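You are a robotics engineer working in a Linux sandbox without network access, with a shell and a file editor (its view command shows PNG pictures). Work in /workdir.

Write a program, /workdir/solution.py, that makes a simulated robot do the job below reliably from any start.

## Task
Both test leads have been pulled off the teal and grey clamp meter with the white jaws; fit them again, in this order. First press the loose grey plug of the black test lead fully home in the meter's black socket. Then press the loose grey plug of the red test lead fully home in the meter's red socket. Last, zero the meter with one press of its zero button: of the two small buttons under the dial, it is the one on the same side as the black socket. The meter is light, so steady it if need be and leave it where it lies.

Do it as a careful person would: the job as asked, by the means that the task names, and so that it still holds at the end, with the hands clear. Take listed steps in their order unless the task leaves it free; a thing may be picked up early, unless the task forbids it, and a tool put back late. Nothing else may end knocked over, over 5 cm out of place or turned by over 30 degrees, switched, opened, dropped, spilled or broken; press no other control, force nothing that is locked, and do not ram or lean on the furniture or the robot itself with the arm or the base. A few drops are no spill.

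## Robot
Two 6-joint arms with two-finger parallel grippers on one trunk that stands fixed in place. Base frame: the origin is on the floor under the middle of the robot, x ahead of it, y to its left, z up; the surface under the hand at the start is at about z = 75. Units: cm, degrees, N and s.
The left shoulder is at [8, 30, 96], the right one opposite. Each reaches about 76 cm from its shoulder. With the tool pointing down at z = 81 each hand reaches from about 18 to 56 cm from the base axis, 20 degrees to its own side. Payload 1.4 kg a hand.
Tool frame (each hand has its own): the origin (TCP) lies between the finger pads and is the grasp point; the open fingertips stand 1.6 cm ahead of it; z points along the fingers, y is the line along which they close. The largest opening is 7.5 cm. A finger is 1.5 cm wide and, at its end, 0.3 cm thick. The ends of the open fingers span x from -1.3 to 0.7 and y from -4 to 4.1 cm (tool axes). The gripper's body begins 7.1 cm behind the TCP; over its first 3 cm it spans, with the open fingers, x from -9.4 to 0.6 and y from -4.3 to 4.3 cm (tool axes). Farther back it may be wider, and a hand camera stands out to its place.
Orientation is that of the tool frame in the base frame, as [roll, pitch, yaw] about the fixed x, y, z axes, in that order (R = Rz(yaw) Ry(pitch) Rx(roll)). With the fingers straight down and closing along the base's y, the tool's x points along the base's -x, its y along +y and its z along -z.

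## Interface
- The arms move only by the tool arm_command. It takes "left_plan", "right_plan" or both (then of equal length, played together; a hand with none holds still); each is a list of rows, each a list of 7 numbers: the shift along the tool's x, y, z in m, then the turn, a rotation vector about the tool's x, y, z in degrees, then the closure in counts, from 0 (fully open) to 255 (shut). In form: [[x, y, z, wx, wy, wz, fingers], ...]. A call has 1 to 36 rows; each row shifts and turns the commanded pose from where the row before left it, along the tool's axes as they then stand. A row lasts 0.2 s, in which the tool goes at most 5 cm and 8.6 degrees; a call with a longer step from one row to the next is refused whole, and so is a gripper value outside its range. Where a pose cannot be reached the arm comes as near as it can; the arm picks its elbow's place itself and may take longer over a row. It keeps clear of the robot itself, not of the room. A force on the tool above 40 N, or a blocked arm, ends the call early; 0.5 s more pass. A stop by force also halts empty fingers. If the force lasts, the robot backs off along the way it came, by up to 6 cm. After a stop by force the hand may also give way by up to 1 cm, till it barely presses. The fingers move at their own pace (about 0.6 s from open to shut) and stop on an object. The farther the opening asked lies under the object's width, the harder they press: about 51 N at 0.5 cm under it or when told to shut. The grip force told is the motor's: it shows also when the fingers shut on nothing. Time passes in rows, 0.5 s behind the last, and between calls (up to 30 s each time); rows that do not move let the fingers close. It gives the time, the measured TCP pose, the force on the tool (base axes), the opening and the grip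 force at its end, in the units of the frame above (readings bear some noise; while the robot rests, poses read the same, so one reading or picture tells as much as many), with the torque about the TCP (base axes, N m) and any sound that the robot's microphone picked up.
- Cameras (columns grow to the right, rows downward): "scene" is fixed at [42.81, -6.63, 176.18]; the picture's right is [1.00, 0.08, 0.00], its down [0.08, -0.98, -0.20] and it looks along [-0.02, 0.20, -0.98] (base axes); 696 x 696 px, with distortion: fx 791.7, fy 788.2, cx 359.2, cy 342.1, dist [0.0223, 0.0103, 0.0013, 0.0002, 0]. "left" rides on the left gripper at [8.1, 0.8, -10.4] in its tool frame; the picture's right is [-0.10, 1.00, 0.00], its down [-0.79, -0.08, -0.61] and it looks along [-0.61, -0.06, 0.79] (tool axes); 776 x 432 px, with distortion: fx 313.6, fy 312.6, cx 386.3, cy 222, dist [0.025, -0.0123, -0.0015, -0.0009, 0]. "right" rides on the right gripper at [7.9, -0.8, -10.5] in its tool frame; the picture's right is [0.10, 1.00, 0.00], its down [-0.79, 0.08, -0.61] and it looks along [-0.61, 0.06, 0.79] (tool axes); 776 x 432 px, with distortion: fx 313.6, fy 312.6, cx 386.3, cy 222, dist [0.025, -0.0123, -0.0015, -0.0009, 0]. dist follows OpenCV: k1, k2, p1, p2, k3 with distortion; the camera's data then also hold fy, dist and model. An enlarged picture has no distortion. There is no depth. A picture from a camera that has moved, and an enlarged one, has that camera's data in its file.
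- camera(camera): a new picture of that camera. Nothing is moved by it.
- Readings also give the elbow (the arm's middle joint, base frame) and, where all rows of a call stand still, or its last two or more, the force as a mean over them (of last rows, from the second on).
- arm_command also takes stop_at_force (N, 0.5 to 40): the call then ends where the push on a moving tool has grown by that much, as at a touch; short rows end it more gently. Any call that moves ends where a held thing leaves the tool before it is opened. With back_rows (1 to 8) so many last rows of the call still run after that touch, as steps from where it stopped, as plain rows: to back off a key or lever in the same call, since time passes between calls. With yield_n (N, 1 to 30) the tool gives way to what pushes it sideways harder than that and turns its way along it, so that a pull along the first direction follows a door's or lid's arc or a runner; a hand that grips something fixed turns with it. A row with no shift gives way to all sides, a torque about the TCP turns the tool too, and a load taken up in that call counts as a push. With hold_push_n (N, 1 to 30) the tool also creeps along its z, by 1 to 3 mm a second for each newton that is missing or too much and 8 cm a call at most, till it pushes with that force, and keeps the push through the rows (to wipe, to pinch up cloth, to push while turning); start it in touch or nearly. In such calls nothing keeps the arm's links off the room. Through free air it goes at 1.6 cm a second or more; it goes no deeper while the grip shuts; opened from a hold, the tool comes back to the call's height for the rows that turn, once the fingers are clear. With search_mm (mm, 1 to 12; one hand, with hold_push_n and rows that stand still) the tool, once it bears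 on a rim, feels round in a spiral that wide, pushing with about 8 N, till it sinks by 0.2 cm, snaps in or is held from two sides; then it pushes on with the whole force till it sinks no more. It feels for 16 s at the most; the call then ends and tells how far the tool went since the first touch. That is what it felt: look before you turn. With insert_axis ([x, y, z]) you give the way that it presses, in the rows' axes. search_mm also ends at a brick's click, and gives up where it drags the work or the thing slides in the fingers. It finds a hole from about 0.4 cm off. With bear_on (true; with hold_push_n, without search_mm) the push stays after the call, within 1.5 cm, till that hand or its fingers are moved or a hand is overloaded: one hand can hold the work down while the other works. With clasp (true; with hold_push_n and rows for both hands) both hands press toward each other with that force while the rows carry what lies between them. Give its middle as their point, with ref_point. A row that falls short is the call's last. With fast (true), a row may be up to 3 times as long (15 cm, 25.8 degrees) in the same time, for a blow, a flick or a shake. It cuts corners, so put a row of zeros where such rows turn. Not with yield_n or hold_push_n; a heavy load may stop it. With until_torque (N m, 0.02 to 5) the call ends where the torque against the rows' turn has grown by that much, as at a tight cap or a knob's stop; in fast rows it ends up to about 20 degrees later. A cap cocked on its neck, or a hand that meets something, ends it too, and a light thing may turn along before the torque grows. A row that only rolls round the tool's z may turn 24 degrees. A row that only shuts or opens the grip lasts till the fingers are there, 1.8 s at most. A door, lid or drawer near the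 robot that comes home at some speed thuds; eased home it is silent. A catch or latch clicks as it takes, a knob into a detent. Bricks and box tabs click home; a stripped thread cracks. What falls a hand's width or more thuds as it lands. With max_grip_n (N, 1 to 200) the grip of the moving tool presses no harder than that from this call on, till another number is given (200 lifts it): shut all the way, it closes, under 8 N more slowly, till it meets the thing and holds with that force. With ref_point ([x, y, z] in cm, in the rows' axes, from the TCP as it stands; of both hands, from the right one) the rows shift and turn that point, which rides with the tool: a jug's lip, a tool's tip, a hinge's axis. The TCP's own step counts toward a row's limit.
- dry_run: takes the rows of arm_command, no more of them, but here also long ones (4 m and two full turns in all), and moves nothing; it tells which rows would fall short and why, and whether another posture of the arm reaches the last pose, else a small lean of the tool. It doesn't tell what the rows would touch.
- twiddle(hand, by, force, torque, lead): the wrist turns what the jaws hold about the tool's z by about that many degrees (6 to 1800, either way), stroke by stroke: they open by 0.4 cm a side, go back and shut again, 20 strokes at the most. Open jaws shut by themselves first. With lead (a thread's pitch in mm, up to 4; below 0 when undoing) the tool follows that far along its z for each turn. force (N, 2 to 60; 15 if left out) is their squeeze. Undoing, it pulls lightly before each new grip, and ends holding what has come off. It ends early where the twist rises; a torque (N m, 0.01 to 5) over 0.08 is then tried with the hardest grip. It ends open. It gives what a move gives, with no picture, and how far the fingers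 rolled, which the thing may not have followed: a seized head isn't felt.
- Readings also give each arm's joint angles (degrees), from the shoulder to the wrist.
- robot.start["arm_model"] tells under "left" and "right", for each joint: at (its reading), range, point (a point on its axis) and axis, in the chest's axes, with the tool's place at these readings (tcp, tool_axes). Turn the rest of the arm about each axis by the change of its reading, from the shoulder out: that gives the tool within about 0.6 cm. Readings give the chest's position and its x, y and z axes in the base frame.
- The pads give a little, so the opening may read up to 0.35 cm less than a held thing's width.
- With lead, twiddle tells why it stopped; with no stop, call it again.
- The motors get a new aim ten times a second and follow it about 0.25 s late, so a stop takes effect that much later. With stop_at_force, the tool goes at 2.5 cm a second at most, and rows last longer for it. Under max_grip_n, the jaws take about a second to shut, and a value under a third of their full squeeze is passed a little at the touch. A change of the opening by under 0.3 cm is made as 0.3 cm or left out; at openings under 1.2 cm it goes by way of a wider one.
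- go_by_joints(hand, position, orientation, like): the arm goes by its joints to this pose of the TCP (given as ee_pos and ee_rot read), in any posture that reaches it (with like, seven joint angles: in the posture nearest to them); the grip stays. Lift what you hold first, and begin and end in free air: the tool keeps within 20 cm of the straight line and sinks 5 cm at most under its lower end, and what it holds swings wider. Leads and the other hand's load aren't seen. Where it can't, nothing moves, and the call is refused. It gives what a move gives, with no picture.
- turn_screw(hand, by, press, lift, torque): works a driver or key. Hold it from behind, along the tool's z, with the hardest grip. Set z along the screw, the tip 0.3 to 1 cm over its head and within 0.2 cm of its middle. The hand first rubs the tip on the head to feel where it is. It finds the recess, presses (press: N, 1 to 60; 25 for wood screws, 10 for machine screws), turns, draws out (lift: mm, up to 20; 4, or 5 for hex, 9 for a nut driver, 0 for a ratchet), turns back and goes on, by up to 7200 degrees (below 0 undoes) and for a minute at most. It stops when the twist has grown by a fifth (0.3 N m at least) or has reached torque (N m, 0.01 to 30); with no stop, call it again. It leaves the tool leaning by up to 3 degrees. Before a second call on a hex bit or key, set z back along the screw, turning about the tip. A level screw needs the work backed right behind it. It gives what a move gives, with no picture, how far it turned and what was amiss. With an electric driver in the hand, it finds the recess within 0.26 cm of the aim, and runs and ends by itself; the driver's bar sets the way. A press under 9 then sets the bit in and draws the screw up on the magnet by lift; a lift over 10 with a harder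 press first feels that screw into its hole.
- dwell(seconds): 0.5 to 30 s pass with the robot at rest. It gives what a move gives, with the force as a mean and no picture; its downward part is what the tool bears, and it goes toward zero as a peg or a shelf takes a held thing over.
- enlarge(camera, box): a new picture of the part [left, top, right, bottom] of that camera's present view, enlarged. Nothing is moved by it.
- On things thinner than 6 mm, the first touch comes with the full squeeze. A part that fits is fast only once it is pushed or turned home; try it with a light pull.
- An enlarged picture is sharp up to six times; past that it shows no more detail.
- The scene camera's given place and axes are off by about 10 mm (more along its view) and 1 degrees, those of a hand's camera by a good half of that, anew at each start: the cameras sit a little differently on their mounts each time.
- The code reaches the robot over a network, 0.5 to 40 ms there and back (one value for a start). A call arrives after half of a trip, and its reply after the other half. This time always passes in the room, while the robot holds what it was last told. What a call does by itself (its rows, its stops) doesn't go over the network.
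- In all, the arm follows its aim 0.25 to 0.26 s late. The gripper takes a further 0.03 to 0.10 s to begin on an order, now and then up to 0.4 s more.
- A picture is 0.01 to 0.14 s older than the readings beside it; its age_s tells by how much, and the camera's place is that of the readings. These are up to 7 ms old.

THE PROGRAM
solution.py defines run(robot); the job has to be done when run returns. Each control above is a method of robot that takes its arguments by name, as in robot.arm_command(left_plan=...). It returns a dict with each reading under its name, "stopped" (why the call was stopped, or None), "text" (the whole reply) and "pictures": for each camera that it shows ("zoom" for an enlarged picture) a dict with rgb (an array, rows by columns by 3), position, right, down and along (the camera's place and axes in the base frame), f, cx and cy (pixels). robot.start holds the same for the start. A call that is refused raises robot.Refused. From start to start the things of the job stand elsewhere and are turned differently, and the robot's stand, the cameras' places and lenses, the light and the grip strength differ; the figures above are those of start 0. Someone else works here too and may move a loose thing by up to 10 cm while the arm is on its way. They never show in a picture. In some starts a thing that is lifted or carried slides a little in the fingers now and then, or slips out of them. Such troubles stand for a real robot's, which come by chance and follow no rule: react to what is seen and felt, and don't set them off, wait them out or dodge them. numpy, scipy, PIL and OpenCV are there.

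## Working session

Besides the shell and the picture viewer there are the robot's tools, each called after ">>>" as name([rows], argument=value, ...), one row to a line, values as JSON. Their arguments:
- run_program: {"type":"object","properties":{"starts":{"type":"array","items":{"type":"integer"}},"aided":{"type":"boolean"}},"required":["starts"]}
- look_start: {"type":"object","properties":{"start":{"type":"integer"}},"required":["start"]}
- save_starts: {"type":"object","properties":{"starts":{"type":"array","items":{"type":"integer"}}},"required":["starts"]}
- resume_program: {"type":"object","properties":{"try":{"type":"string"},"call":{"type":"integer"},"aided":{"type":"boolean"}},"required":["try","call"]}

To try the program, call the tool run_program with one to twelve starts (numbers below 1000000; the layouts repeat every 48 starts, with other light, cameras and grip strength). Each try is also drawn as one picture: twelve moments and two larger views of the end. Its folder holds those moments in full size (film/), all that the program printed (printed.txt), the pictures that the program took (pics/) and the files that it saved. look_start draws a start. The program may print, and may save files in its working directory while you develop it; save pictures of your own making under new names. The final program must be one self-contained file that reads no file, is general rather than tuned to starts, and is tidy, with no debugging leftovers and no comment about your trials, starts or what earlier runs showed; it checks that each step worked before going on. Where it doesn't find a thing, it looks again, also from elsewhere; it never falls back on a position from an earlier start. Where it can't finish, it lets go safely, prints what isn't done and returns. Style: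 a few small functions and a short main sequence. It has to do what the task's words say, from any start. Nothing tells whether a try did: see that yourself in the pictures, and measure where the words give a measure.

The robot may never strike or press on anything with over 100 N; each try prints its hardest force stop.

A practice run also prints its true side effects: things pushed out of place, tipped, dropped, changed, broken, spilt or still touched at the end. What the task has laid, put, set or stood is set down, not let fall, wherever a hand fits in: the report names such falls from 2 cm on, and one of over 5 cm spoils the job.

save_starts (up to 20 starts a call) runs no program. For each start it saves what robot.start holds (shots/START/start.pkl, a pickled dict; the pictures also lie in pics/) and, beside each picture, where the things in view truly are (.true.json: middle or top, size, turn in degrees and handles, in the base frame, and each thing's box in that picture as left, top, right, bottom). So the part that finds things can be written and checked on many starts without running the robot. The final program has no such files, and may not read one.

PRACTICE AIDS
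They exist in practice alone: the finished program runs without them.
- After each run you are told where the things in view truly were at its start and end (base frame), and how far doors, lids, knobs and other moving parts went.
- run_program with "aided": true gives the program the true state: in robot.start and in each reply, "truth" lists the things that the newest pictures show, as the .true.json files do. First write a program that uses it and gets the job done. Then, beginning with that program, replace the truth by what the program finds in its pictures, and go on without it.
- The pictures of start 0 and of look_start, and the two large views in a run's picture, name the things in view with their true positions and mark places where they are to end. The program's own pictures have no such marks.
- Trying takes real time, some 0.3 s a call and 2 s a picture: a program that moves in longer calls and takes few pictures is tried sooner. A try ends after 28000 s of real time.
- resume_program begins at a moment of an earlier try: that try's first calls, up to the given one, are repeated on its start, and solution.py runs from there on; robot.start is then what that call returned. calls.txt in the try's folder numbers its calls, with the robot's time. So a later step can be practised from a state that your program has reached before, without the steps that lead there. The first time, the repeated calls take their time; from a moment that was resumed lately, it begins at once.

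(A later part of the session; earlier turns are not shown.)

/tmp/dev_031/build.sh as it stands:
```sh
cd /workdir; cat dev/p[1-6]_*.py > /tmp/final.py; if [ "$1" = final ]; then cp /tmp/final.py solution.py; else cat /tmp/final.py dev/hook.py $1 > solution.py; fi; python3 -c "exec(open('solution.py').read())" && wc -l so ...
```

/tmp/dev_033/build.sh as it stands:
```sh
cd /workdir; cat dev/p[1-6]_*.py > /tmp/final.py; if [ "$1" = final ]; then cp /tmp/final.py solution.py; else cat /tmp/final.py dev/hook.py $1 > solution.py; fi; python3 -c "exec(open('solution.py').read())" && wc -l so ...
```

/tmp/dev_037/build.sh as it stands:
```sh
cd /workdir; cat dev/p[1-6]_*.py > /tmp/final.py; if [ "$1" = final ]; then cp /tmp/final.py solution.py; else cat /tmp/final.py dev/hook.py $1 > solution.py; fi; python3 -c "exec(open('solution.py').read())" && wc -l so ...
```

```bash
cd /workdir; cat dev/lim.sh; sh dev/build.sh; sh dev/lim.sh 800; grep -n "_LIMIT=" solution.py
```

```text
# build with a sim-time limit
cd /workdir; sh dev/build.sh >/dev/null; sed -i "s/globals().get('_LIMIT',[0-9]*)/$1/" solution.py; grep -c "_LIMIT=$1" solution.py
1804 solution.py
1
1734:_LOG=[]; _TXT=[]; _S={'t':0,'n':0,'view':None}; _LIMIT=800
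```

>>> run_program(starts=[285,250,281,255,279,267,274,252,243,280,260,284])

```text
start 285: the program ran to its end; ended at 430 s after 237 calls; force stops 0; side effects: none; picture: runs/039_start285/film.png
truly, at the start (base frame, cm): black meter plug middle [35.3, -8.4, 76.4], turned -15.0 degrees; clamp meter middle [55.5, 2.3, 76.6], turned 3.0 degrees; red meter plug middle [48.4, -19.2, 75.7], turned -58.0 degrees; meter zero button middle [54.7, -4.2, 78.4], slid to -0.0 (shut 0.0, open 0.1); red test probe middle [43.1, -28.0, 75.6], turned -87.0 degrees; black test probe middle [46.0, -26.7, 75.6], turned -85.0 degrees; circuit board middle [48.6, -36.6, 78.6], turned 177.0 degrees; board holder middle [48.6, -36.6, 77.9], turned 177.0 degrees; blue hook-up wire middle [51.3, -28.4, 78.1]; red hook-up wire middle [51.8, -28.6, 78.3]; black hook-up wire middle [52.0, -28.6, 78.0]; orange hook-up wire middle [52.5, -28.8, 77.7]; teal hook-up wire middle [52.8, -28.9, 77.4]; probe station middle [47.8, -40.5, 76.4], turned 176.0 degrees; black meter lead middle [39.7, -23.9, 71.9]; needle post seven middle [43.1, -45.4, 78.7], turned to 0.0 degrees (shut 0.0, open 25.0)
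truly, at the end (base frame, cm): black meter plug middle [55.6, -6.2, 80.0], turned 43.0 degrees; clamp meter middle [55.5, 2.5, 76.6], turned 3.0 degrees; red meter plug middle [56.8, -9.1, 79.4], turned -78.0 degrees; meter zero button middle [54.7, -4.0, 78.4], slid to -0.0 (shut 0.0, open 0.1); probe needle seven middle [41.8, -49.1, 78.9], slid to 0.0 (shut 0.0, open 1.2); needle post seven middle [43.1, -45.4, 78.7], turned to 0.0 degrees (shut 0.0, open 25.0); probe needle six middle [43.3, -49.5, 79.0], slid to 0.0 (shut 0.0, open 1.2); needle post six middle [44.5, -45.5, 78.7], turned to 0.0 degrees (shut 0.0, open 25.0); probe needle five middle [44.2, -49.4, 78.9], slid to 0.0 (shut 0.0, open 1.2); needle post five middle [45.9, -45.5, 78.7], turned to 0.0 degrees (shut 0.0, open 25.0); probe needle four middle [47.2, -45.4, 78.9], slid to 0.0 (shut 0.0, open 1.2); needle post four middle [47.4, -45.7, 78.7], turned to 0.0 degrees (shut 0.0, open 25.0); probe needle three middle [47.0, -50.6, 79.0], slid to 0.0 (shut 0.0, open 0.4); test lead clip middle [48.6, -51.4, 79.7], turned 176.0 degrees; needle post three middle [48.9, -45.8, 78.7], turned to 0.0 degrees (shut 0.0, open 25.0); probe needle two middle [48.8, -50.6, 79.0], slid to 0.0 (shut 0.0, open 0.4)
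truly, parts that move: meter zero button slides from 0 (shut) to 1 (open) mm: -0 at the start, -0 to 1 on the way, -0 at the end; needle post seven turns from 0 (shut) to 25 (open) degrees: 0 at the start, 0 to 0 on the way, 0 at the end; ribbon cable turns from 0 (shut) to 80 (open) degrees: -0.1 at the start, -0.1 to -0.1 on the way, -0.1 at the end; probe needle seven slides from 0 (shut) to 12 (open) mm: 0 at the start, 0 to 0 on the way, 0 at the end; probe needle six slides from 0 (shut) to 12 (open) mm: 0 at the start, 0 to 0 on the way, 0 at the end; needle post six turns from 0 (shut) to 25 (open) degrees: 0 at the start, 0 to 0 on the way, 0 at the end; probe needle five slides from 0 (shut) to 12 (open) mm: 0 at the start, 0 to 0 on the way, 0 at the end; needle post five turns from 0 (shut) to 25 (open) degrees: 0 at the start, 0 to 0 on the way, 0 at the end

start 250: the program ran to its end; ended at 800 s after 357 calls; force stops 0; side effects: adapter was pushed out of place; meter red plug is still touched; picture: runs/039_start250/film.png
truly, at the start (base frame, cm): black meter plug middle [43.4, 20.8, 76.3], turned 123.0 degrees; clamp meter middle [54.5, 1.4, 76.5], turned 90.0 degrees; red meter plug middle [38.3, 4.4, 75.6], turned 109.0 degrees; meter zero button middle [60.9, 0.3, 78.1], slid to -0.0 (shut 0.0, open 0.1); needle post six middle [39.5, -35.5, 78.7], turned to 0.0 degrees (shut 0.0, open 25.0); probe needle four middle [42.2, -35.4, 78.9], slid to 0.0 (shut 0.0, open 1.2); needle post seven middle [38.1, -35.4, 78.7], turned to 0.0 degrees (shut 0.0, open 25.0); needle post five middle [40.9, -35.5, 78.7], turned to 0.0 degrees (shut 0.0, open 25.0); needle point three middle [44.6, -33.0, 78.8], turned to 0.2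 degrees (shut 0.0, open -6.0); needle post four middle [42.4, -35.7, 78.7], turned to 0.0 degrees (shut 0.0, open 25.0); circuit board middle [43.6, -26.6, 78.6], turned 177.0 degrees; probe station middle [42.8, -30.5, 76.4], turned 176.0 degrees; needle point two middle [45.9, -33.2, 78.8], turned to 0.2 degrees (shut 0.0, open -6.0); needle post three middle [43.9, -35.8, 78.7], turned to 0.0 degrees (shut 0.0, open 25.0); board holder middle [43.6, -26.6, 77.9], turned 177.0 degrees; needle point one middle [46.9, -33.2, 78.8], turned to 0.2 degrees (shut 0.0, open -6.0)
truly, at the end (base frame, cm): black meter plug middle [63.4, 0.9, 79.7], turned 131.0 degrees; clamp meter middle [54.7, 1.4, 76.5], turned 89.0 degrees; red meter plug middle [39.6, -4.0, 76.1], turned -86.0 degrees; meter zero button middle [61.1, 0.2, 78.1], slid to -0.0 (shut 0.0, open 0.1); black test probe middle [41.0, -16.7, 75.6], turned -85.0 degrees; black meter lead middle [32.1, -2.1, 68.9]; red test probe middle [38.1, -18.0, 75.6], turned -87.0 degrees; clamp jaw trigger middle [51.6, -1.8, 76.5], turned to -0.0 degrees (shut 0.0, open 18.0); debug adapter middle [50.8, -12.9, 77.0], turned -175.0 degrees; blue hook-up wire middle [46.5, -19.3, 77.7]; ribbon cable middle [51.3, -15.1, 76.3], turned to 7.3 degrees (shut 0.0, open 80.0); red hook-up wire middle [46.9, -19.4, 78.0]; black hook-up wire middle [47.2, -19.4, 77.9]; orange hook-up wire middle [47.8, -19.5, 77.7]; teal hook-up wire middle [48.2, -19.6, 77.5]; ribbon cable middle [51.6, -16.8, 75.9], turned to -6.9 degrees (shut 0.0, open 80.0)
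truly, parts that move: meter zero button slides from 0 (shut) to 1 (open) mm: -0 at the start, -0 to -0 on the way, -0 at the end; needle post six turns from 0 (shut) to 25 (open) degrees: 0 at the start, 0 to 0 on the way, 0 at the end; probe needle four slides from 0 (shut) to 12 (open) mm: 0 at the start, 0 to 0 on the way, 0 at the end; needle post seven turns from 0 (shut) to 25 (open) degrees: 0 at the start, 0 to 0 on the way, 0 at the end; needle post five turns from 0 (shut) to 25 (open) degrees: 0 at the start, 0 to 0 on the way, 0 at the end; needle point three turns from 0 (shut) to -6 (open) degrees: 0.2 at the start, 0.2 to 0.2 on the way, 0.2 at the end; needle post four turns from 0 (shut) to 25 (open) degrees: 0 at the start, 0 to 0 on the way, 0 at the end; needle point two turns from 0 (shut) to -6 (open) degrees: 0.2 at the start, 0.2 to 0.2 on the way, 0.2 at the end

start 281: the program ran to its end; ended at 507 s after 247 calls; force stops 0; side effects: none; picture: runs/039_start281/film.png
truly, at the start (base frame, cm): black meter plug middle [49.8, 5.1, 76.4], turned -157.0 degrees; clamp meter middle [47.4, -4.4, 76.5], turned 88.0 degrees; red meter plug middle [35.2, -13.0, 75.7], turned 152.0 degrees; meter zero button middle [53.8, -5.7, 78.1], slid to -0.0 (shut 0.0, open 0.1); circuit board middle [43.6, -31.6, 78.6], turned 177.0 degrees; board holder middle [43.6, -31.6, 77.9], turned 177.0 degrees; probe station middle [42.8, -35.5, 76.4], turned 176.0 degrees; needle point three middle [44.6, -38.0, 78.8], turned to 0.2 degrees (shut 0.0, open -6.0); needle point two middle [45.9, -38.2, 78.8], turned to 0.2 degrees (shut 0.0, open -6.0); probe needle four middle [42.2, -40.4, 78.9], slid to 0.0 (shut 0.0, open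 1.2); red hook-up wire middle [46.8, -23.6, 78.3]; needle post six middle [39.5, -40.5, 78.7], turned to 0.0 degrees (shut 0.0, open 25.0); needle post seven middle [38.1, -40.4, 78.7], turned to 0.0 degrees (shut 0.0, open 25.0); needle post five middle [40.9, -40.5, 78.7], turned to 0.0 degrees (shut 0.0, open 25.0); blue hook-up wire middle [46.3, -23.4, 78.1]; needle point one middle [46.9, -38.2, 78.8], turned to 0.2 degrees (shut 0.0, open -6.0)
truly, at the end (base frame, cm): black meter plug middle [56.6, -7.6, 79.7], turned -170.0 degrees; clamp meter middle [48.0, -4.8, 76.5], turned 84.0 degrees; red meter plug middle [56.8, -3.3, 79.0], turned 160.0 degrees; meter zero button middle [54.3, -6.6, 78.1], slid to -0.0 (shut 0.0, open 0.1); probe needle seven middle [36.8, -44.1, 78.9], slid to 0.0 (shut 0.0, open 1.2); probe needle six middle [38.3, -44.5, 79.0], slid to 0.0 (shut 0.0, open 1.2); needle post seven middle [38.1, -40.4, 78.7], turned to 0.0 degrees (shut 0.0, open 25.0); probe needle five middle [39.2, -44.4, 78.9], slid to 0.0 (shut 0.0, open 1.2); needle post six middle [39.5, -40.5, 78.7], turned to 0.0 degrees (shut 0.0, open 25.0); needle post five middle [40.9, -40.5, 78.7], turned to 0.0 degrees (shut 0.0, open 25.0); probe needle three middle [42.0, -45.6, 79.0], slid to 0.0 (shut 0.0, open 0.4); probe needle four middle [42.2, -40.4, 78.9], slid to 0.0 (shut 0.0, open 1.2); needle post four middle [42.4, -40.7, 78.7], turned to 0.0 degrees (shut 0.0, open 25.0); test lead clip middle [43.6, -46.4, 79.7], turned 176.0 degrees; probe needle two middle [43.8, -45.6, 79.0], slid to 0.0 (shut 0.0, open 0.4); needle post three middle [43.9, -40.8, 78.7], turned to 0.0 degrees (shut 0.0, open 25.0)
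truly, parts that move: meter zero button slides from 0 (shut) to 1 (open) mm: -0 at the start, -0 to 0.6 on the way, -0 at the end; needle point three turns from 0 (shut) to -6 (open) degrees: 0.2 at the start, 0.2 to 0.2 on the way, 0.2 at the end; needle point two turns from 0 (shut) to -6 (open) degrees: 0.2 at the start, 0.2 to 0.2 on the way, 0.2 at the end; probe needle four slides from 0 (shut) to 12 (open) mm: 0 at the start, 0 to 0 on the way, 0 at the end; needle post six turns from 0 (shut) to 25 (open) degrees: 0 at the start, 0 to 0 on the way, 0 at the end; needle post seven turns from 0 (shut) to 25 (open) degrees: 0 at the start, 0 to 0 on the way, 0 at the end; needle post five turns from 0 (shut) to 25 (open) degrees: 0 at the start, 0 to 0 on the way, 0 at the end; needle point one turns from 0 (shut) to -6 (open) degrees: 0.2 at the start, 0.2 to 0.2 on the way, 0.2 at the end

start 255: the program ran to its end; ended at 667 s after 345 calls; force stops 0; side effects: none; picture: runs/039_start255/film.png
truly, at the start (base frame, cm): black meter plug middle [43.5, 16.4, 76.4], turned -140.0 degrees; clamp meter middle [71.6, -6.6, 76.8], turned -91.0 degrees; red meter plug middle [47.4, 2.3, 75.8], turned -2.0 degrees; meter zero button middle [65.1, -5.3, 78.3], slid to -0.0 (shut 0.0, open 0.1); circuit board middle [48.6, -31.6, 78.6], turned 177.0 degrees; board holder middle [48.6, -31.6, 77.9], turned 177.0 degrees; needle post seven middle [43.1, -40.4, 78.7], turned to 0.0 degrees (shut 0.0, open 25.0); needle post six middle [44.5, -40.5, 78.7], turned to 0.0 degrees (shut 0.0, open 25.0); probe station middle [47.8, -35.5, 76.4], turned 176.0 degrees; red test probe middle [43.1, -23.0, 75.6], turned -87.0 degrees; needle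 post five middle [45.9, -40.5, 78.7], turned to 0.0 degrees (shut 0.0, open 25.0); probe needle four middle [47.2, -40.4, 78.9], slid to 0.0 (shut 0.0, open 1.2); needle point three middle [49.6, -38.0, 78.8], turned to 0.2 degrees (shut 0.0, open -6.0); needle post four middle [47.4, -40.7, 78.7], turned to 0.0 degrees (shut 0.0, open 25.0); black test probe middle [46.0, -21.7, 75.6], turned -85.0 degrees; needle point two middle [50.9, -38.2, 78.8], turned to 0.2 degrees (shut 0.0, open -6.0)
truly, at the end (base frame, cm): black meter plug middle [60.0, -5.0, 79.7], turned 167.0 degrees; clamp meter middle [71.3, -5.6, 76.5], turned -89.0 degrees; red meter plug middle [59.7, -7.6, 79.0], turned -133.0 degrees; meter zero button middle [64.9, -4.6, 78.1], slid to -0.0 (shut 0.0, open 0.1); probe needle seven middle [41.8, -44.1, 78.9], slid to 0.0 (shut 0.0, open 1.2); probe needle six middle [43.3, -44.5, 79.0], slid to 0.0 (shut 0.0, open 1.2); needle post seven middle [43.1, -40.4, 78.7], turned to 0.0 degrees (shut 0.0, open 25.0); probe needle five middle [44.2, -44.4, 78.9], slid to 0.0 (shut 0.0, open 1.2); needle post six middle [44.5, -40.5, 78.7], turned to 0.0 degrees (shut 0.0, open 25.0); needle post five middle [45.9, -40.5, 78.7], turned to 0.0 degrees (shut 0.0, open 25.0); probe needle three middle [47.0, -45.6, 79.0], slid to 0.0 (shut 0.0, open 0.4); red test lead middle [40.2, -57.5, 75.9]; probe needle four middle [47.2, -40.4, 78.9], slid to 0.0 (shut 0.0, open 1.2); needle post four middle [47.4, -40.7, 78.7], turned to 0.0 degrees (shut 0.0, open 25.0); test lead clip middle [48.6, -46.4, 79.7], turned 176.0 degrees; probe needle two middle [48.8, -45.6, 79.0], slid to 0.0 (shut 0.0, open 0.4)
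truly, parts that move: meter zero button slides from 0 (shut) to 1 (open) mm: -0 at the start, -0 to -0 on the way, -0 at the end; needle post seven turns from 0 (shut) to 25 (open) degrees: 0 at the start, 0 to 0 on the way, 0 at the end; needle post six turns from 0 (shut) to 25 (open) degrees: 0 at the start, 0 to 0 on the way, 0 at the end; needle post five turns from 0 (shut) to 25 (open) degrees: 0 at the start, 0 to 0 on the way, 0 at the end; probe needle four slides from 0 (shut) to 12 (open) mm: 0 at the start, 0 to 0 on the way, 0 at the end; needle point three turns from 0 (shut) to -6 (open) degrees: 0.2 at the start, 0.2 to 0.2 on the way, 0.2 at the end; needle post four turns from 0 (shut) to 25 (open) degrees: 0 at the start, 0 to 0 on the way, 0 at the end; needle point two turns from 0 (shut) to -6 (open) degrees: 0.2 at the start, 0.2 to 0.2 on the way, 0.2 at the end

start 279: the program ran to its end; ended at 295 s after 155 calls; force stops 0; side effects: none; picture: runs/039_start279/film.png
truly, at the start (base frame, cm): black meter plug middle [31.5, 5.1, 76.4], turned -30.0 degrees; clamp meter middle [45.6, 10.0, 76.5], turned 38.0 degrees; red meter plug middle [31.2, -10.6, 75.7], turned 45.0 degrees; meter zero button middle [48.7, 4.3, 78.1], slid to -0.0 (shut 0.0, open 0.1); circuit board middle [43.6, -31.6, 78.6], turned 177.0 degrees; board holder middle [43.6, -31.6, 77.9], turned 177.0 degrees; probe station middle [42.8, -35.5, 76.4], turned 176.0 degrees; needle point three middle [44.6, -38.0, 78.8], turned to 0.2 degrees (shut 0.0, open -6.0); red hook-up wire middle [46.8, -23.6, 78.3]; blue hook-up wire middle [46.3, -23.4, 78.1]; needle point two middle [45.9, -38.2, 78.8], turned to 0.2 degrees (shut 0.0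, open -6.0); black hook-up wire middle [47.0, -23.6, 78.0]; probe needle four middle [42.2, -40.4, 78.9], slid to 0.0 (shut 0.0, open 1.2); needle post six middle [39.5, -40.5, 78.7], turned to 0.0 degrees (shut 0.0, open 25.0); needle post seven middle [38.1, -40.4, 78.7], turned to 0.0 degrees (shut 0.0, open 25.0); needle post five middle [40.9, -40.5, 78.7], turned to 0.0 degrees (shut 0.0, open 25.0)
truly, at the end (base frame, cm): black meter plug middle [51.3, 0.4, 79.7], turned -90.0 degrees; clamp meter middle [45.5, 10.2, 76.5], turned 38.0 degrees; red meter plug middle [53.8, 1.7, 79.0], turned -19.0 degrees; meter zero button middle [48.6, 4.4, 78.1], slid to -0.0 (shut 0.0, open 0.1); probe needle seven middle [36.8, -44.1, 78.9], slid to 0.0 (shut 0.0, open 1.2); probe needle six middle [38.3, -44.5, 79.0], slid to 0.0 (shut 0.0, open 1.2); needle post seven middle [38.1, -40.4, 78.7], turned to 0.0 degrees (shut 0.0, open 25.0); probe needle five middle [39.2, -44.4, 78.9], slid to 0.0 (shut 0.0, open 1.2); needle post six middle [39.5, -40.5, 78.7], turned to 0.0 degrees (shut 0.0, open 25.0); needle post five middle [40.9, -40.5, 78.7], turned to 0.0 degrees (shut 0.0, open 25.0); probe needle three middle [42.0, -45.6, 79.0], slid to 0.0 (shut 0.0, open 0.4); probe needle four middle [42.2, -40.4, 78.9], slid to 0.0 (shut 0.0, open 1.2); test lead clip middle [43.6, -46.4, 79.7], turned 176.0 degrees; needle post four middle [42.4, -40.7, 78.7], turned to 0.0 degrees (shut 0.0, open 25.0); probe needle two middle [43.8, -45.6, 79.0], slid to 0.0 (shut 0.0, open 0.4); red test lead middle [35.2, -57.5, 75.9]
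truly, parts that move: meter zero button slides from 0 (shut) to 1 (open) mm: -0 at the start, -0 to 1 on the way, -0 at the end; needle point three turns from 0 (shut) to -6 (open) degrees: 0.2 at the start, 0.2 to 0.2 on the way, 0.2 at the end; needle point two turns from 0 (shut) to -6 (open) degrees: 0.2 at the start, 0.2 to 0.2 on the way, 0.2 at the end; probe needle four slides from 0 (shut) to 12 (open) mm: 0 at the start, 0 to 0 on the way, 0 at the end; needle post six turns from 0 (shut) to 25 (open) degrees: 0 at the start, 0 to 0 on the way, 0 at the end; needle post seven turns from 0 (shut) to 25 (open) degrees: 0 at the start, 0 to 0 on the way, 0 at the end; needle post five turns from 0 (shut) to 25 (open) degrees: 0 at the start, 0 to 0 on the way, 0 at the end; probe needle seven slides from 0 (shut) to 12 (open) mm: 0 at the start, 0 to 0 on the way, 0 at the end

start 267: the program ran to its end; ended at 292 s after 172 calls; force stops 0; side effects: none; picture: runs/039_start267/film.png
truly, at the start (base frame, cm): black meter plug middle [39.8, 6.1, 76.3], turned 60.0 degrees; clamp meter middle [42.3, 22.7, 76.8], turned 61.0 degrees; red meter plug middle [30.9, 2.7, 75.6], turned -170.0 degrees; meter zero button middle [47.5, 18.6, 78.4], slid to -0.0 (shut 0.0, open 0.1); needle post six middle [39.5, -35.5, 78.7], turned to 0.0 degrees (shut 0.0, open 25.0); probe needle four middle [42.2, -35.4, 78.9], slid to 0.0 (shut 0.0, open 1.2); needle post seven middle [38.1, -35.4, 78.7], turned to 0.0 degrees (shut 0.0, open 25.0); needle point three middle [44.6, -33.0, 78.8], turned to 0.2 degrees (shut 0.0, open -6.0); needle post five middle [40.9, -35.5, 78.7], turned to 0.0 degrees (shut 0.0, open 25.0); circuit board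 middle [43.6, -26.6, 78.6], turned 177.0 degrees; needle post four middle [42.4, -35.7, 78.7], turned to 0.0 degrees (shut 0.0, open 25.0); probe station middle [42.8, -30.5, 76.4], turned 176.0 degrees; board holder middle [43.6, -26.6, 77.9], turned 177.0 degrees; needle point two middle [45.9, -33.2, 78.8], turned to 0.2 degrees (shut 0.0, open -6.0); needle post three middle [43.9, -35.8, 78.7], turned to 0.0 degrees (shut 0.0, open 25.0); needle point one middle [46.9, -33.2, 78.8], turned to 0.2 degrees (shut 0.0, open -6.0)
truly, at the end (base frame, cm): black meter plug middle [53.3, 16.4, 79.9], turned -135.0 degrees; clamp meter middle [44.3, 20.9, 76.8], turned 76.0 degrees; red meter plug middle [54.5, 21.6, 79.0], turned 111.0 degrees; meter zero button middle [50.4, 18.3, 78.3], slid to -0.0 (shut 0.0, open 0.1); probe needle seven middle [36.8, -39.1, 78.9], slid to 0.0 (shut 0.0, open 1.2); probe needle six middle [38.3, -39.5, 79.0], slid to 0.0 (shut 0.0, open 1.2); probe needle five middle [39.2, -39.4, 78.9], slid to 0.0 (shut 0.0, open 1.2); red test lead middle [35.2, -52.5, 75.9]; needle post seven middle [38.1, -35.4, 78.7], turned to 0.0 degrees (shut 0.0, open 25.0); needle post six middle [39.5, -35.5, 78.7], turned to 0.0 degrees (shut 0.0, open 25.0); probe needle three middle [42.0, -40.6, 79.0], slid to 0.0 (shut 0.0, open 0.4); test lead clip middle [43.6, -41.4, 79.7], turned 176.0 degrees; needle post five middle [40.9, -35.5, 78.7], turned to 0.0 degrees (shut 0.0, open 25.0); probe needle two middle [43.8, -40.6, 79.0], slid to 0.0 (shut 0.0, open 0.4); crocodile clip lever middle [41.7, -44.0, 75.7], turned to -0.0 degrees (shut 0.0, open 20.0); probe needle four middle [42.2, -35.4, 78.9], slid to 0.0 (shut 0.0, open 1.2)
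truly, parts that move: meter zero button slides from 0 (shut) to 1 (open) mm: -0 at the start, -0 to 1 on the way, -0 at the end; needle post six turns from 0 (shut) to 25 (open) degrees: 0 at the start, 0 to 0 on the way, 0 at the end; probe needle four slides from 0 (shut) to 12 (open) mm: 0 at the start, 0 to 0 on the way, 0 at the end; needle post seven turns from 0 (shut) to 25 (open) degrees: 0 at the start, 0 to 0 on the way, 0 at the end; needle point three turns from 0 (shut) to -6 (open) degrees: 0.2 at the start, 0.2 to 0.2 on the way, 0.2 at the end; needle post five turns from 0 (shut) to 25 (open) degrees: 0 at the start, 0 to 0 on the way, 0 at the end; needle post four turns from 0 (shut) to 25 (open) degrees: 0 at the start, 0 to 0 on the way, 0 at the end; needle point two turns from 0 (shut) to -6 (open) degrees: 0.2 at the start, 0.2 to 0.2 on the way, 0.2 at the end

start 274: the program ran to its end; ended at 570 s after 319 calls; force stops 0; side effects: none; picture: runs/039_start274/film.png
truly, at the start (base frame, cm): black meter plug middle [49.5, 6.5, 76.3], turned -157.0 degrees; clamp meter middle [71.9, -1.4, 76.8], turned -95.0 degrees; red meter plug middle [48.4, -6.5, 75.6], turned 171.0 degrees; meter zero button middle [65.5, 0.4, 78.3], slid to -0.0 (shut 0.0, open 0.1); needle post seven middle [43.1, -35.4, 78.7], turned to 0.0 degrees (shut 0.0, open 25.0); needle post six middle [44.5, -35.5, 78.7], turned to 0.0 degrees (shut 0.0, open 25.0); needle post five middle [45.9, -35.5, 78.7], turned to 0.0 degrees (shut 0.0, open 25.0); probe needle four middle [47.2, -35.4, 78.9], slid to 0.0 (shut 0.0, open 1.2); probe needle seven middle [41.8, -39.1, 78.9], slid to 0.0 (shut 0.0, open 1.2); needle post four middle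 [47.4, -35.7, 78.7], turned to 0.0 degrees (shut 0.0, open 25.0); probe needle six middle [43.3, -39.5, 79.0], slid to 0.0 (shut 0.0, open 1.2); probe station middle [47.8, -30.5, 76.4], turned 176.0 degrees; circuit board middle [48.6, -26.6, 78.6], turned 177.0 degrees; probe needle five middle [44.2, -39.4, 78.9], slid to 0.0 (shut 0.0, open 1.2); needle point three middle [49.6, -33.0, 78.8], turned to 0.2 degrees (shut 0.0, open -6.0); board holder middle [48.6, -26.6, 77.9], turned 177.0 degrees
truly, at the end (base frame, cm): black meter plug middle [61.7, 3.2, 79.7], turned 27.0 degrees; clamp meter middle [70.5, -0.3, 76.8], turned -97.0 degrees; red meter plug middle [58.8, 0.3, 79.3], turned -166.0 degrees; meter zero button middle [64.3, 1.7, 78.3], slid to -0.0 (shut 0.0, open 0.1); probe needle seven middle [41.8, -39.1, 78.9], slid to 0.0 (shut 0.0, open 1.2); probe needle six middle [43.3, -39.5, 79.0], slid to 0.0 (shut 0.0, open 1.2); red test lead middle [40.2, -52.5, 75.9]; probe needle five middle [44.2, -39.4, 78.9], slid to 0.0 (shut 0.0, open 1.2); needle post seven middle [43.1, -35.4, 78.7], turned to 0.0 degrees (shut 0.0, open 25.0); needle post six middle [44.5, -35.5, 78.7], turned to 0.0 degrees (shut 0.0, open 25.0); probe needle three middle [47.0, -40.6, 79.0], slid to 0.0 (shut 0.0, open 0.4); needle post five middle [45.9, -35.5, 78.7], turned to 0.0 degrees (shut 0.0, open 25.0); test lead clip middle [48.6, -41.4, 79.7], turned 176.0 degrees; crocodile clip lever middle [46.7, -44.0, 75.7], turned to -0.0 degrees (shut 0.0, open 20.0); probe needle two middle [48.8, -40.6, 79.0], slid to 0.0 (shut 0.0, open 0.4); probe needle four middle [47.2, -35.4, 78.9], slid to 0.0 (shut 0.0, open 1.2)
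truly, parts that move: meter zero button slides from 0 (shut) to 1 (open) mm: -0 at the start, -0 to 0.4 on the way, -0 at the end; needle post seven turns from 0 (shut) to 25 (open) degrees: 0 at the start, 0 to 0 on the way, 0 at the end; needle post six turns from 0 (shut) to 25 (open) degrees: 0 at the start, 0 to 0 on the way, 0 at the end; needle post five turns from 0 (shut) to 25 (open) degrees: 0 at the start, 0 to 0 on the way, 0 at the end; probe needle four slides from 0 (shut) to 12 (open) mm: 0 at the start, 0 to 0 on the way, 0 at the end; probe needle seven slides from 0 (shut) to 12 (open) mm: 0 at the start, 0 to 0 on the way, 0 at the end; needle post four turns from 0 (shut) to 25 (open) degrees: 0 at the start, 0 to 0 on the way, 0 at the end; probe needle six slides from 0 (shut) to 12 (open) mm: 0 at the start, 0 to 0 on the way, 0 at the end

start 252: the program ran to its end; ended at 237 s after 152 calls; force stops 0; side effects: none; picture: runs/039_start252/film.png
truly, at the start (base frame, cm): black meter plug middle [30.9, 14.9, 75.8], turned 151.0 degrees; clamp meter middle [50.8, 8.7, 76.5], turned -10.0 degrees; red meter plug middle [40.3, -9.4, 75.7], turned -149.0 degrees; meter zero button middle [48.5, 2.6, 78.1], slid to -0.0 (shut 0.0, open 0.1); circuit board middle [43.6, -31.6, 78.6], turned 177.0 degrees; board holder middle [43.6, -31.6, 77.9], turned 177.0 degrees; probe station middle [42.8, -35.5, 76.4], turned 176.0 degrees; needle point three middle [44.6, -38.0, 78.8], turned to 0.2 degrees (shut 0.0, open -6.0); red hook-up wire middle [46.8, -23.6, 78.3]; blue hook-up wire middle [46.3, -23.4, 78.1]; needle point two middle [45.9, -38.2, 78.8], turned to 0.2 degrees (shut 0.0, open -6.0); black hook-up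 wire middle [47.0, -23.6, 78.0]; probe needle four middle [42.2, -40.4, 78.9], slid to 0.0 (shut 0.0, open 1.2); needle post seven middle [38.1, -40.4, 78.7], turned to 0.0 degrees (shut 0.0, open 25.0); needle post six middle [39.5, -40.5, 78.7], turned to 0.0 degrees (shut 0.0, open 25.0); needle post five middle [40.9, -40.5, 78.7], turned to 0.0 degrees (shut 0.0, open 25.0)
truly, at the end (base frame, cm): black meter plug middle [46.7, 0.2, 79.7], turned 120.0 degrees; clamp meter middle [50.7, 8.9, 76.5], turned -11.0 degrees; red meter plug middle [49.8, -2.9, 79.0], turned -67.0 degrees; meter zero button middle [48.4, 2.8, 78.1], slid to -0.0 (shut 0.0, open 0.1); probe needle seven middle [36.8, -44.1, 78.9], slid to 0.0 (shut 0.0, open 1.2); probe needle six middle [38.3, -44.5, 79.0], slid to 0.0 (shut 0.0, open 1.2); needle post seven middle [38.1, -40.4, 78.7], turned to 0.0 degrees (shut 0.0, open 25.0); probe needle five middle [39.2, -44.4, 78.9], slid to 0.0 (shut 0.0, open 1.2); needle post six middle [39.5, -40.5, 78.7], turned to 0.0 degrees (shut 0.0, open 25.0); needle post five middle [40.9, -40.5, 78.7], turned to 0.0 degrees (shut 0.0, open 25.0); probe needle three middle [42.0, -45.6, 79.0], slid to 0.0 (shut 0.0, open 0.4); probe needle four middle [42.2, -40.4, 78.9], slid to 0.0 (shut 0.0, open 1.2); test lead clip middle [43.6, -46.4, 79.7], turned 176.0 degrees; needle post four middle [42.4, -40.7, 78.7], turned to 0.0 degrees (shut 0.0, open 25.0); probe needle two middle [43.8, -45.6, 79.0], slid to 0.0 (shut 0.0, open 0.4); red test lead middle [35.2, -57.5, 75.9]
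truly, parts that move: meter zero button slides from 0 (shut) to 1 (open) mm: -0 at the start, -0 to 1 on the way, -0 at the end; needle point three turns from 0 (shut) to -6 (open) degrees: 0.2 at the start, 0.2 to 0.2 on the way, 0.2 at the end; needle point two turns from 0 (shut) to -6 (open) degrees: 0.2 at the start, 0.2 to 0.2 on the way, 0.2 at the end; probe needle four slides from 0 (shut) to 12 (open) mm: 0 at the start, 0 to 0 on the way, 0 at the end; needle post seven turns from 0 (shut) to 25 (open) degrees: 0 at the start, 0 to 0 on the way, 0 at the end; needle post six turns from 0 (shut) to 25 (open) degrees: 0 at the start, 0 to 0 on the way, 0 at the end; needle post five turns from 0 (shut) to 25 (open) degrees: 0 at the start, 0 to 0 on the way, 0 at the end; ribbon cable turns from 0 (shut) to 80 (open) degrees: -0 at the start, -0 to -0 on the way, -0 at the end

start 243: the program ran to its end; ended at 305 s after 179 calls; force stops 0; side effects: none; picture: runs/039_start243/film.png
truly, at the start (base frame, cm): black meter plug middle [34.3, 19.6, 75.9], turned -141.0 degrees; clamp meter middle [61.1, -5.0, 76.7], turned -102.0 degrees; red meter plug middle [35.2, -4.0, 75.6], turned 13.0 degrees; meter zero button middle [55.0, -2.6, 78.4], slid to -0.0 (shut 0.0, open 0.1); circuit board middle [38.6, -31.6, 78.6], turned 177.0 degrees; board holder middle [38.6, -31.6, 77.9], turned 177.0 degrees; red hook-up wire middle [41.8, -23.6, 78.3]; blue hook-up wire middle [41.3, -23.4, 78.1]; black hook-up wire middle [42.0, -23.6, 78.0]; orange hook-up wire middle [42.5, -23.8, 77.7]; needle point three middle [39.6, -38.0, 78.8], turned to 0.2 degrees (shut 0.0, open -6.0); needle point two middle [40.9, -38.2, 78.8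], turned to 0.2 degrees (shut 0.0, open -6.0); teal hook-up wire middle [42.8, -23.9, 77.4]; probe station middle [37.8, -35.5, 76.4], turned 176.0 degrees; needle point one middle [41.9, -38.2, 78.8], turned to 0.2 degrees (shut 0.0, open -6.0); channel one scope probe middle [47.8, -36.4, 78.6], turned 176.0 degrees
truly, at the end (base frame, cm): black meter plug middle [50.4, -5.6, 80.1], turned 166.0 degrees; clamp meter middle [61.7, -6.0, 76.7], turned -88.0 degrees; red meter plug middle [52.6, -9.2, 79.4], turned -39.0 degrees; meter zero button middle [55.2, -5.1, 78.4], slid to -0.0 (shut 0.0, open 0.1); probe needle seven middle [31.8, -44.1, 78.9], slid to 0.0 (shut 0.0, open 1.2); probe needle six middle [33.3, -44.5, 79.0], slid to 0.0 (shut 0.0, open 1.2); probe needle five middle [34.2, -44.4, 78.9], slid to 0.0 (shut 0.0, open 1.2); needle post seven middle [33.1, -40.4, 78.7], turned to 0.0 degrees (shut 0.0, open 25.0); needle post six middle [34.5, -40.5, 78.7], turned to 0.0 degrees (shut 0.0, open 25.0); needle post five middle [35.9, -40.5, 78.7], turned to 0.0 degrees (shut 0.0, open 25.0); probe needle three middle [37.0, -45.6, 79.0], slid to 0.0 (shut 0.0, open 0.4); probe needle four middle [37.2, -40.4, 78.9], slid to 0.0 (shut 0.0, open 1.2); test lead clip middle [38.6, -46.4, 79.7], turned 176.0 degrees; needle post four middle [37.4, -40.7, 78.7], turned to 0.0 degrees (shut 0.0, open 25.0); probe needle two middle [38.8, -45.6, 79.0], slid to 0.0 (shut 0.0, open 0.4); needle post three middle [38.9, -40.8, 78.7], turned to 0.0 degrees (shut 0.0, open 25.0)
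truly, parts that move: meter zero button slides from 0 (shut) to 1 (open) mm: -0 at the start, -0 to 0.6 on the way, -0 at the end; needle point three turns from 0 (shut) to -6 (open) degrees: 0.2 at the start, 0.2 to 0.2 on the way, 0.2 at the end; needle point two turns from 0 (shut) to -6 (open) degrees: 0.2 at the start, 0.2 to 0.2 on the way, 0.2 at the end; needle point one turns from 0 (shut) to -6 (open) degrees: 0.2 at the start, 0.2 to 0.2 on the way, 0.2 at the end; ribbon cable turns from 0 (shut) to 80 (open) degrees: -0 at the start, -0 to -0 on the way, -0 at the end; ribbon cable turns from 0 (shut) to 80 (open) degrees: -0.1 at the start, -0.1 to -0.1 on the way, -0.1 at the end; ribbon cable turns from 0 (shut) to 80 (open) degrees: 0.2 at the start, 0.2 to 0.2 on the way, 0.2 at the end; probe needle seven slides from 0 (shut) to 12 (open) mm: 0 at the start, 0 to 0 on the way, 0 at the end

start 280: the program ran to its end; ended at 396 s after 227 calls; force stops 0; side effects: none; picture: runs/039_start280/film.png
truly, at the start (base frame, cm): black meter plug middle [33.1, 12.3, 76.4], turned -27.0 degrees; clamp meter middle [62.5, 0.0, 76.6], turned -65.0 degrees; red meter plug middle [42.6, -8.5, 75.6], turned 126.0 degrees; meter zero button middle [56.2, -1.7, 78.4], slid to -0.0 (shut 0.0, open 0.1); needle post six middle [39.5, -35.5, 78.7], turned to 0.0 degrees (shut 0.0, open 25.0); probe needle four middle [42.2, -35.4, 78.9], slid to 0.0 (shut 0.0, open 1.2); needle point three middle [44.6, -33.0, 78.8], turned to 0.2 degrees (shut 0.0, open -6.0); needle post seven middle [38.1, -35.4, 78.7], turned to 0.0 degrees (shut 0.0, open 25.0); needle post five middle [40.9, -35.5, 78.7], turned to 0.0 degrees (shut 0.0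, open 25.0); circuit board middle [43.6, -26.6, 78.6], turned 177.0 degrees; needle post four middle [42.4, -35.7, 78.7], turned to 0.0 degrees (shut 0.0, open 25.0); probe station middle [42.8, -30.5, 76.4], turned 176.0 degrees; needle point two middle [45.9, -33.2, 78.8], turned to 0.2 degrees (shut 0.0, open -6.0); board holder middle [43.6, -26.6, 77.9], turned 177.0 degrees; needle post three middle [43.9, -35.8, 78.7], turned to 0.0 degrees (shut 0.0, open 25.0); needle point one middle [46.9, -33.2, 78.8], turned to 0.2 degrees (shut 0.0, open -6.0)
truly, at the end (base frame, cm): black meter plug middle [53.2, -1.8, 80.0], turned 61.0 degrees; clamp meter middle [62.4, 0.0, 76.6], turned -66.0 degrees; red meter plug middle [54.1, -3.4, 79.3], turned 113.0 degrees; meter zero button middle [56.1, -1.6, 78.4], slid to -0.0 (shut 0.0, open 0.1); probe needle seven middle [36.8, -39.1, 78.9], slid to 0.0 (shut 0.0, open 1.2); probe needle six middle [38.3, -39.5, 79.0], slid to 0.0 (shut 0.0, open 1.2); probe needle five middle [39.2, -39.4, 78.9], slid to 0.0 (shut 0.0, open 1.2); needle post seven middle [38.1, -35.4, 78.7], turned to 0.0 degrees (shut 0.0, open 25.0); red test lead middle [35.2, -52.5, 75.9]; needle post six middle [39.5, -35.5, 78.7], turned to 0.0 degrees (shut 0.0, open 25.0); probe needle three middle [42.0, -40.6, 79.0], slid to 0.0 (shut 0.0, open 0.4); test lead clip middle [43.6, -41.4, 79.7], turned 176.0 degrees; needle post five middle [40.9, -35.5, 78.7], turned to 0.0 degrees (shut 0.0, open 25.0); probe needle two middle [43.8, -40.6, 79.0], slid to 0.0 (shut 0.0, open 0.4); probe needle four middle [42.2, -35.4, 78.9], slid to 0.0 (shut 0.0, open 1.2); crocodile clip lever middle [41.7, -44.0, 75.7], turned to -0.0 degrees (shut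 0.0, open 20.0)
truly, parts that move: meter zero button slides from 0 (shut) to 1 (open) mm: -0 at the start, -0 to 0.8 on the way, -0 at the end; needle post six turns from 0 (shut) to 25 (open) degrees: 0 at the start, 0 to 0 on the way, 0 at the end; probe needle four slides from 0 (shut) to 12 (open) mm: 0 at the start, 0 to 0 on the way, 0 at the end; needle point three turns from 0 (shut) to -6 (open) degrees: 0.2 at the start, 0.2 to 0.2 on the way, 0.2 at the end; needle post seven turns from 0 (shut) to 25 (open) degrees: 0 at the start, 0 to 0 on the way, 0 at the end; needle post five turns from 0 (shut) to 25 (open) degrees: 0 at the start, 0 to 0 on the way, 0 at the end; needle post four turns from 0 (shut) to 25 (open) degrees: 0 at the start, 0 to 0 on the way, 0 at the end; needle point two turns from 0 (shut) to -6 (open) degrees: 0.2 at the start, 0.2 to 0.2 on the way, 0.2 at the end

start 260: the program ran to its end; ended at 261 s after 140 calls; force stops 0; side effects: none; picture: runs/039_start260/film.png
truly, at the start (base frame, cm): black meter plug middle [42.1, 2.8, 75.9], turned 59.0 degrees; clamp meter middle [70.5, -11.0, 76.5], turned -110.0 degrees; red meter plug middle [46.5, -5.4, 75.6], turned -18.0 degrees; meter zero button middle [64.9, -7.7, 78.1], slid to -0.0 (shut 0.0, open 0.1); red hook-up wire middle [46.8, -28.6, 78.3]; blue hook-up wire middle [46.3, -28.4, 78.0]; circuit board middle [43.6, -36.6, 78.6], turned 177.0 degrees; black hook-up wire middle [47.0, -28.6, 78.0]; board holder middle [43.6, -36.6, 77.9], turned 177.0 degrees; red test probe middle [38.1, -28.0, 75.6], turned -87.0 degrees; orange hook-up wire middle [47.5, -28.8, 77.7]; black test probe middle [41.0, -26.7, 75.6], turned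 -85.0 degrees; teal hook-up wire middle [47.8, -28.9, 77.4]; probe station middle [42.8, -40.5, 76.4], turned 176.0 degrees; needle point three middle [44.6, -43.0, 78.8], turned to 0.2 degrees (shut 0.0, open -6.0); ribbon cable middle [52.2, -27.6, 77.0], turned to 0.3 degrees (shut 0.0, open 80.0)
truly, at the end (base frame, cm): black meter plug middle [62.1, -5.4, 79.7], turned 39.0 degrees; clamp meter middle [70.5, -11.0, 76.5], turned -110.0 degrees; red meter plug middle [62.2, -7.6, 79.0], turned 61.0 degrees; meter zero button middle [64.8, -7.7, 78.1], slid to -0.0 (shut 0.0, open 0.1); probe needle seven middle [36.8, -49.1, 78.9], slid to 0.0 (shut 0.0, open 1.2); needle post seven middle [38.1, -45.4, 78.7], turned to 0.0 degrees (shut 0.0, open 25.0); probe needle six middle [38.3, -49.5, 79.0], slid to 0.0 (shut 0.0, open 1.2); needle post six middle [39.5, -45.5, 78.7], turned to 0.0 degrees (shut 0.0, open 25.0); probe needle five middle [39.2, -49.4, 78.9], slid to 0.0 (shut 0.0, open 1.2); needle post five middle [40.9, -45.5, 78.7], turned to 0.0 degrees (shut 0.0, open 25.0); probe needle four middle [42.2, -45.4, 78.9], slid to 0.0 (shut 0.0, open 1.2); needle post four middle [42.4, -45.7, 78.7], turned to 0.0 degrees (shut 0.0, open 25.0); probe needle three middle [42.0, -50.6, 79.0], slid to 0.0 (shut 0.0, open 0.4); test lead clip middle [43.6, -51.4, 79.7], turned 176.0 degrees; needle post three middle [43.9, -45.8, 78.7], turned to 0.0 degrees (shut 0.0, open 25.0); probe needle two middle [43.8, -50.6, 79.0], slid to 0.0 (shut 0.0, open 0.4)
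truly, parts that move: meter zero button slides from 0 (shut) to 1 (open) mm: -0 at the start, -0 to 0.8 on the way, -0 at the end; needle point three turns from 0 (shut) to -6 (open) degrees: 0.2 at the start, 0.2 to 0.2 on the way, 0.2 at the end; ribbon cable turns from 0 (shut) to 80 (open) degrees: 0.3 at the start, -0.1 to 0.3 on the way, -0.1 at the end; probe needle seven slides from 0 (shut) to 12 (open) mm: 0 at the start, 0 to 0 on the way, 0 at the end; needle post seven turns from 0 (shut) to 25 (open) degrees: 0 at the start, 0 to 0 on the way, 0 at the end; probe needle six slides from 0 (shut) to 12 (open) mm: 0 at the start, 0 to 0 on the way, 0 at the end; needle post six turns from 0 (shut) to 25 (open) degrees: 0 at the start, 0 to 0 on the way, 0 at the end; probe needle five slides from 0 (shut) to 12 (open) mm: 0 at the start, 0 to 0 on the way, 0 at the end

start 284: the program ran to its end; ended at 295 s after 152 calls; force stops 0; side effects: none; picture: runs/039_start284/film.png
truly, at the start (base frame, cm): black meter plug middle [41.5, 6.8, 76.4], turned -70.0 degrees; clamp meter middle [56.9, 2.4, 76.7], turned -2.0 degrees; red meter plug middle [45.7, -8.1, 75.7], turned -114.0 degrees; meter zero button middle [55.6, -3.9, 78.5], slid to -0.0 (shut 0.0, open 0.1); red test probe middle [43.1, -28.0, 75.6], turned -87.0 degrees; black test probe middle [46.0, -26.7, 75.6], turned -85.0 degrees; circuit board middle [48.6, -36.6, 78.6], turned 177.0 degrees; board holder middle [48.6, -36.6, 77.9], turned 177.0 degrees; blue hook-up wire middle [51.3, -28.4, 78.1]; red hook-up wire middle [51.8, -28.6, 78.3]; black hook-up wire middle [52.0, -28.6, 78.0]; orange hook-up wire middle [52.5, -28.8, 77.7]; teal hook-up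 wire middle [52.8, -28.9, 77.4]; probe station middle [47.8, -40.5, 76.4], turned 176.0 degrees; needle post seven middle [43.1, -45.4, 78.7], turned to 0.0 degrees (shut 0.0, open 25.0); needle post six middle [44.5, -45.5, 78.7], turned to 0.0 degrees (shut 0.0, open 25.0)
truly, at the end (base frame, cm): black meter plug middle [54.4, -8.5, 80.1], turned -141.0 degrees; clamp meter middle [56.7, 2.5, 76.7], turned -4.0 degrees; red meter plug middle [56.7, -9.2, 79.4], turned -79.0 degrees; meter zero button middle [55.2, -3.8, 78.5], slid to -0.0 (shut 0.0, open 0.1); probe needle seven middle [41.8, -49.1, 78.9], slid to 0.0 (shut 0.0, open 1.2); needle post seven middle [43.1, -45.4, 78.7], turned to 0.0 degrees (shut 0.0, open 25.0); probe needle six middle [43.3, -49.5, 79.0], slid to 0.0 (shut 0.0, open 1.2); needle post six middle [44.5, -45.5, 78.7], turned to 0.0 degrees (shut 0.0, open 25.0); probe needle five middle [44.2, -49.4, 78.9], slid to 0.0 (shut 0.0, open 1.2); needle post five middle [45.9, -45.5, 78.7], turned to 0.0 degrees (shut 0.0, open 25.0); probe needle four middle [47.2, -45.4, 78.9], slid to 0.0 (shut 0.0, open 1.2); needle post four middle [47.4, -45.7, 78.7], turned to 0.0 degrees (shut 0.0, open 25.0); probe needle three middle [47.0, -50.6, 79.0], slid to 0.0 (shut 0.0, open 0.4); test lead clip middle [48.6, -51.4, 79.7], turned 176.0 degrees; needle post three middle [48.9, -45.8, 78.7], turned to 0.0 degrees (shut 0.0, open 25.0); probe needle two middle [48.8, -50.6, 79.0], slid to 0.0 (shut 0.0, open 0.4)
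truly, parts that move: meter zero button slides from 0 (shut) to 1 (open) mm: -0 at the start, -0 to 1 on the way, -0 at the end; needle post seven turns from 0 (shut) to 25 (open) degrees: 0 at the start, 0 to 0 on the way, 0 at the end; needle post six turns from 0 (shut) to 25 (open) degrees: 0 at the start, 0 to 0 on the way, 0 at the end; ribbon cable turns from 0 (shut) to 80 (open) degrees: -0.1 at the start, -0.1 to -0.1 on the way, -0.1 at the end; probe needle seven slides from 0 (shut) to 12 (open) mm: 0 at the start, 0 to 0 on the way, 0 at the end; probe needle six slides from 0 (shut) to 12 (open) mm: 0 at the start, 0 to 0 on the way, 0 at the end; probe needle five slides from 0 (shut) to 12 (open) mm: 0 at the start, 0 to 0 on the way, 0 at the end; needle post five turns from 0 (shut) to 25 (open) degrees: 0 at the start, 0 to 0 on the way, 0 at the end
```

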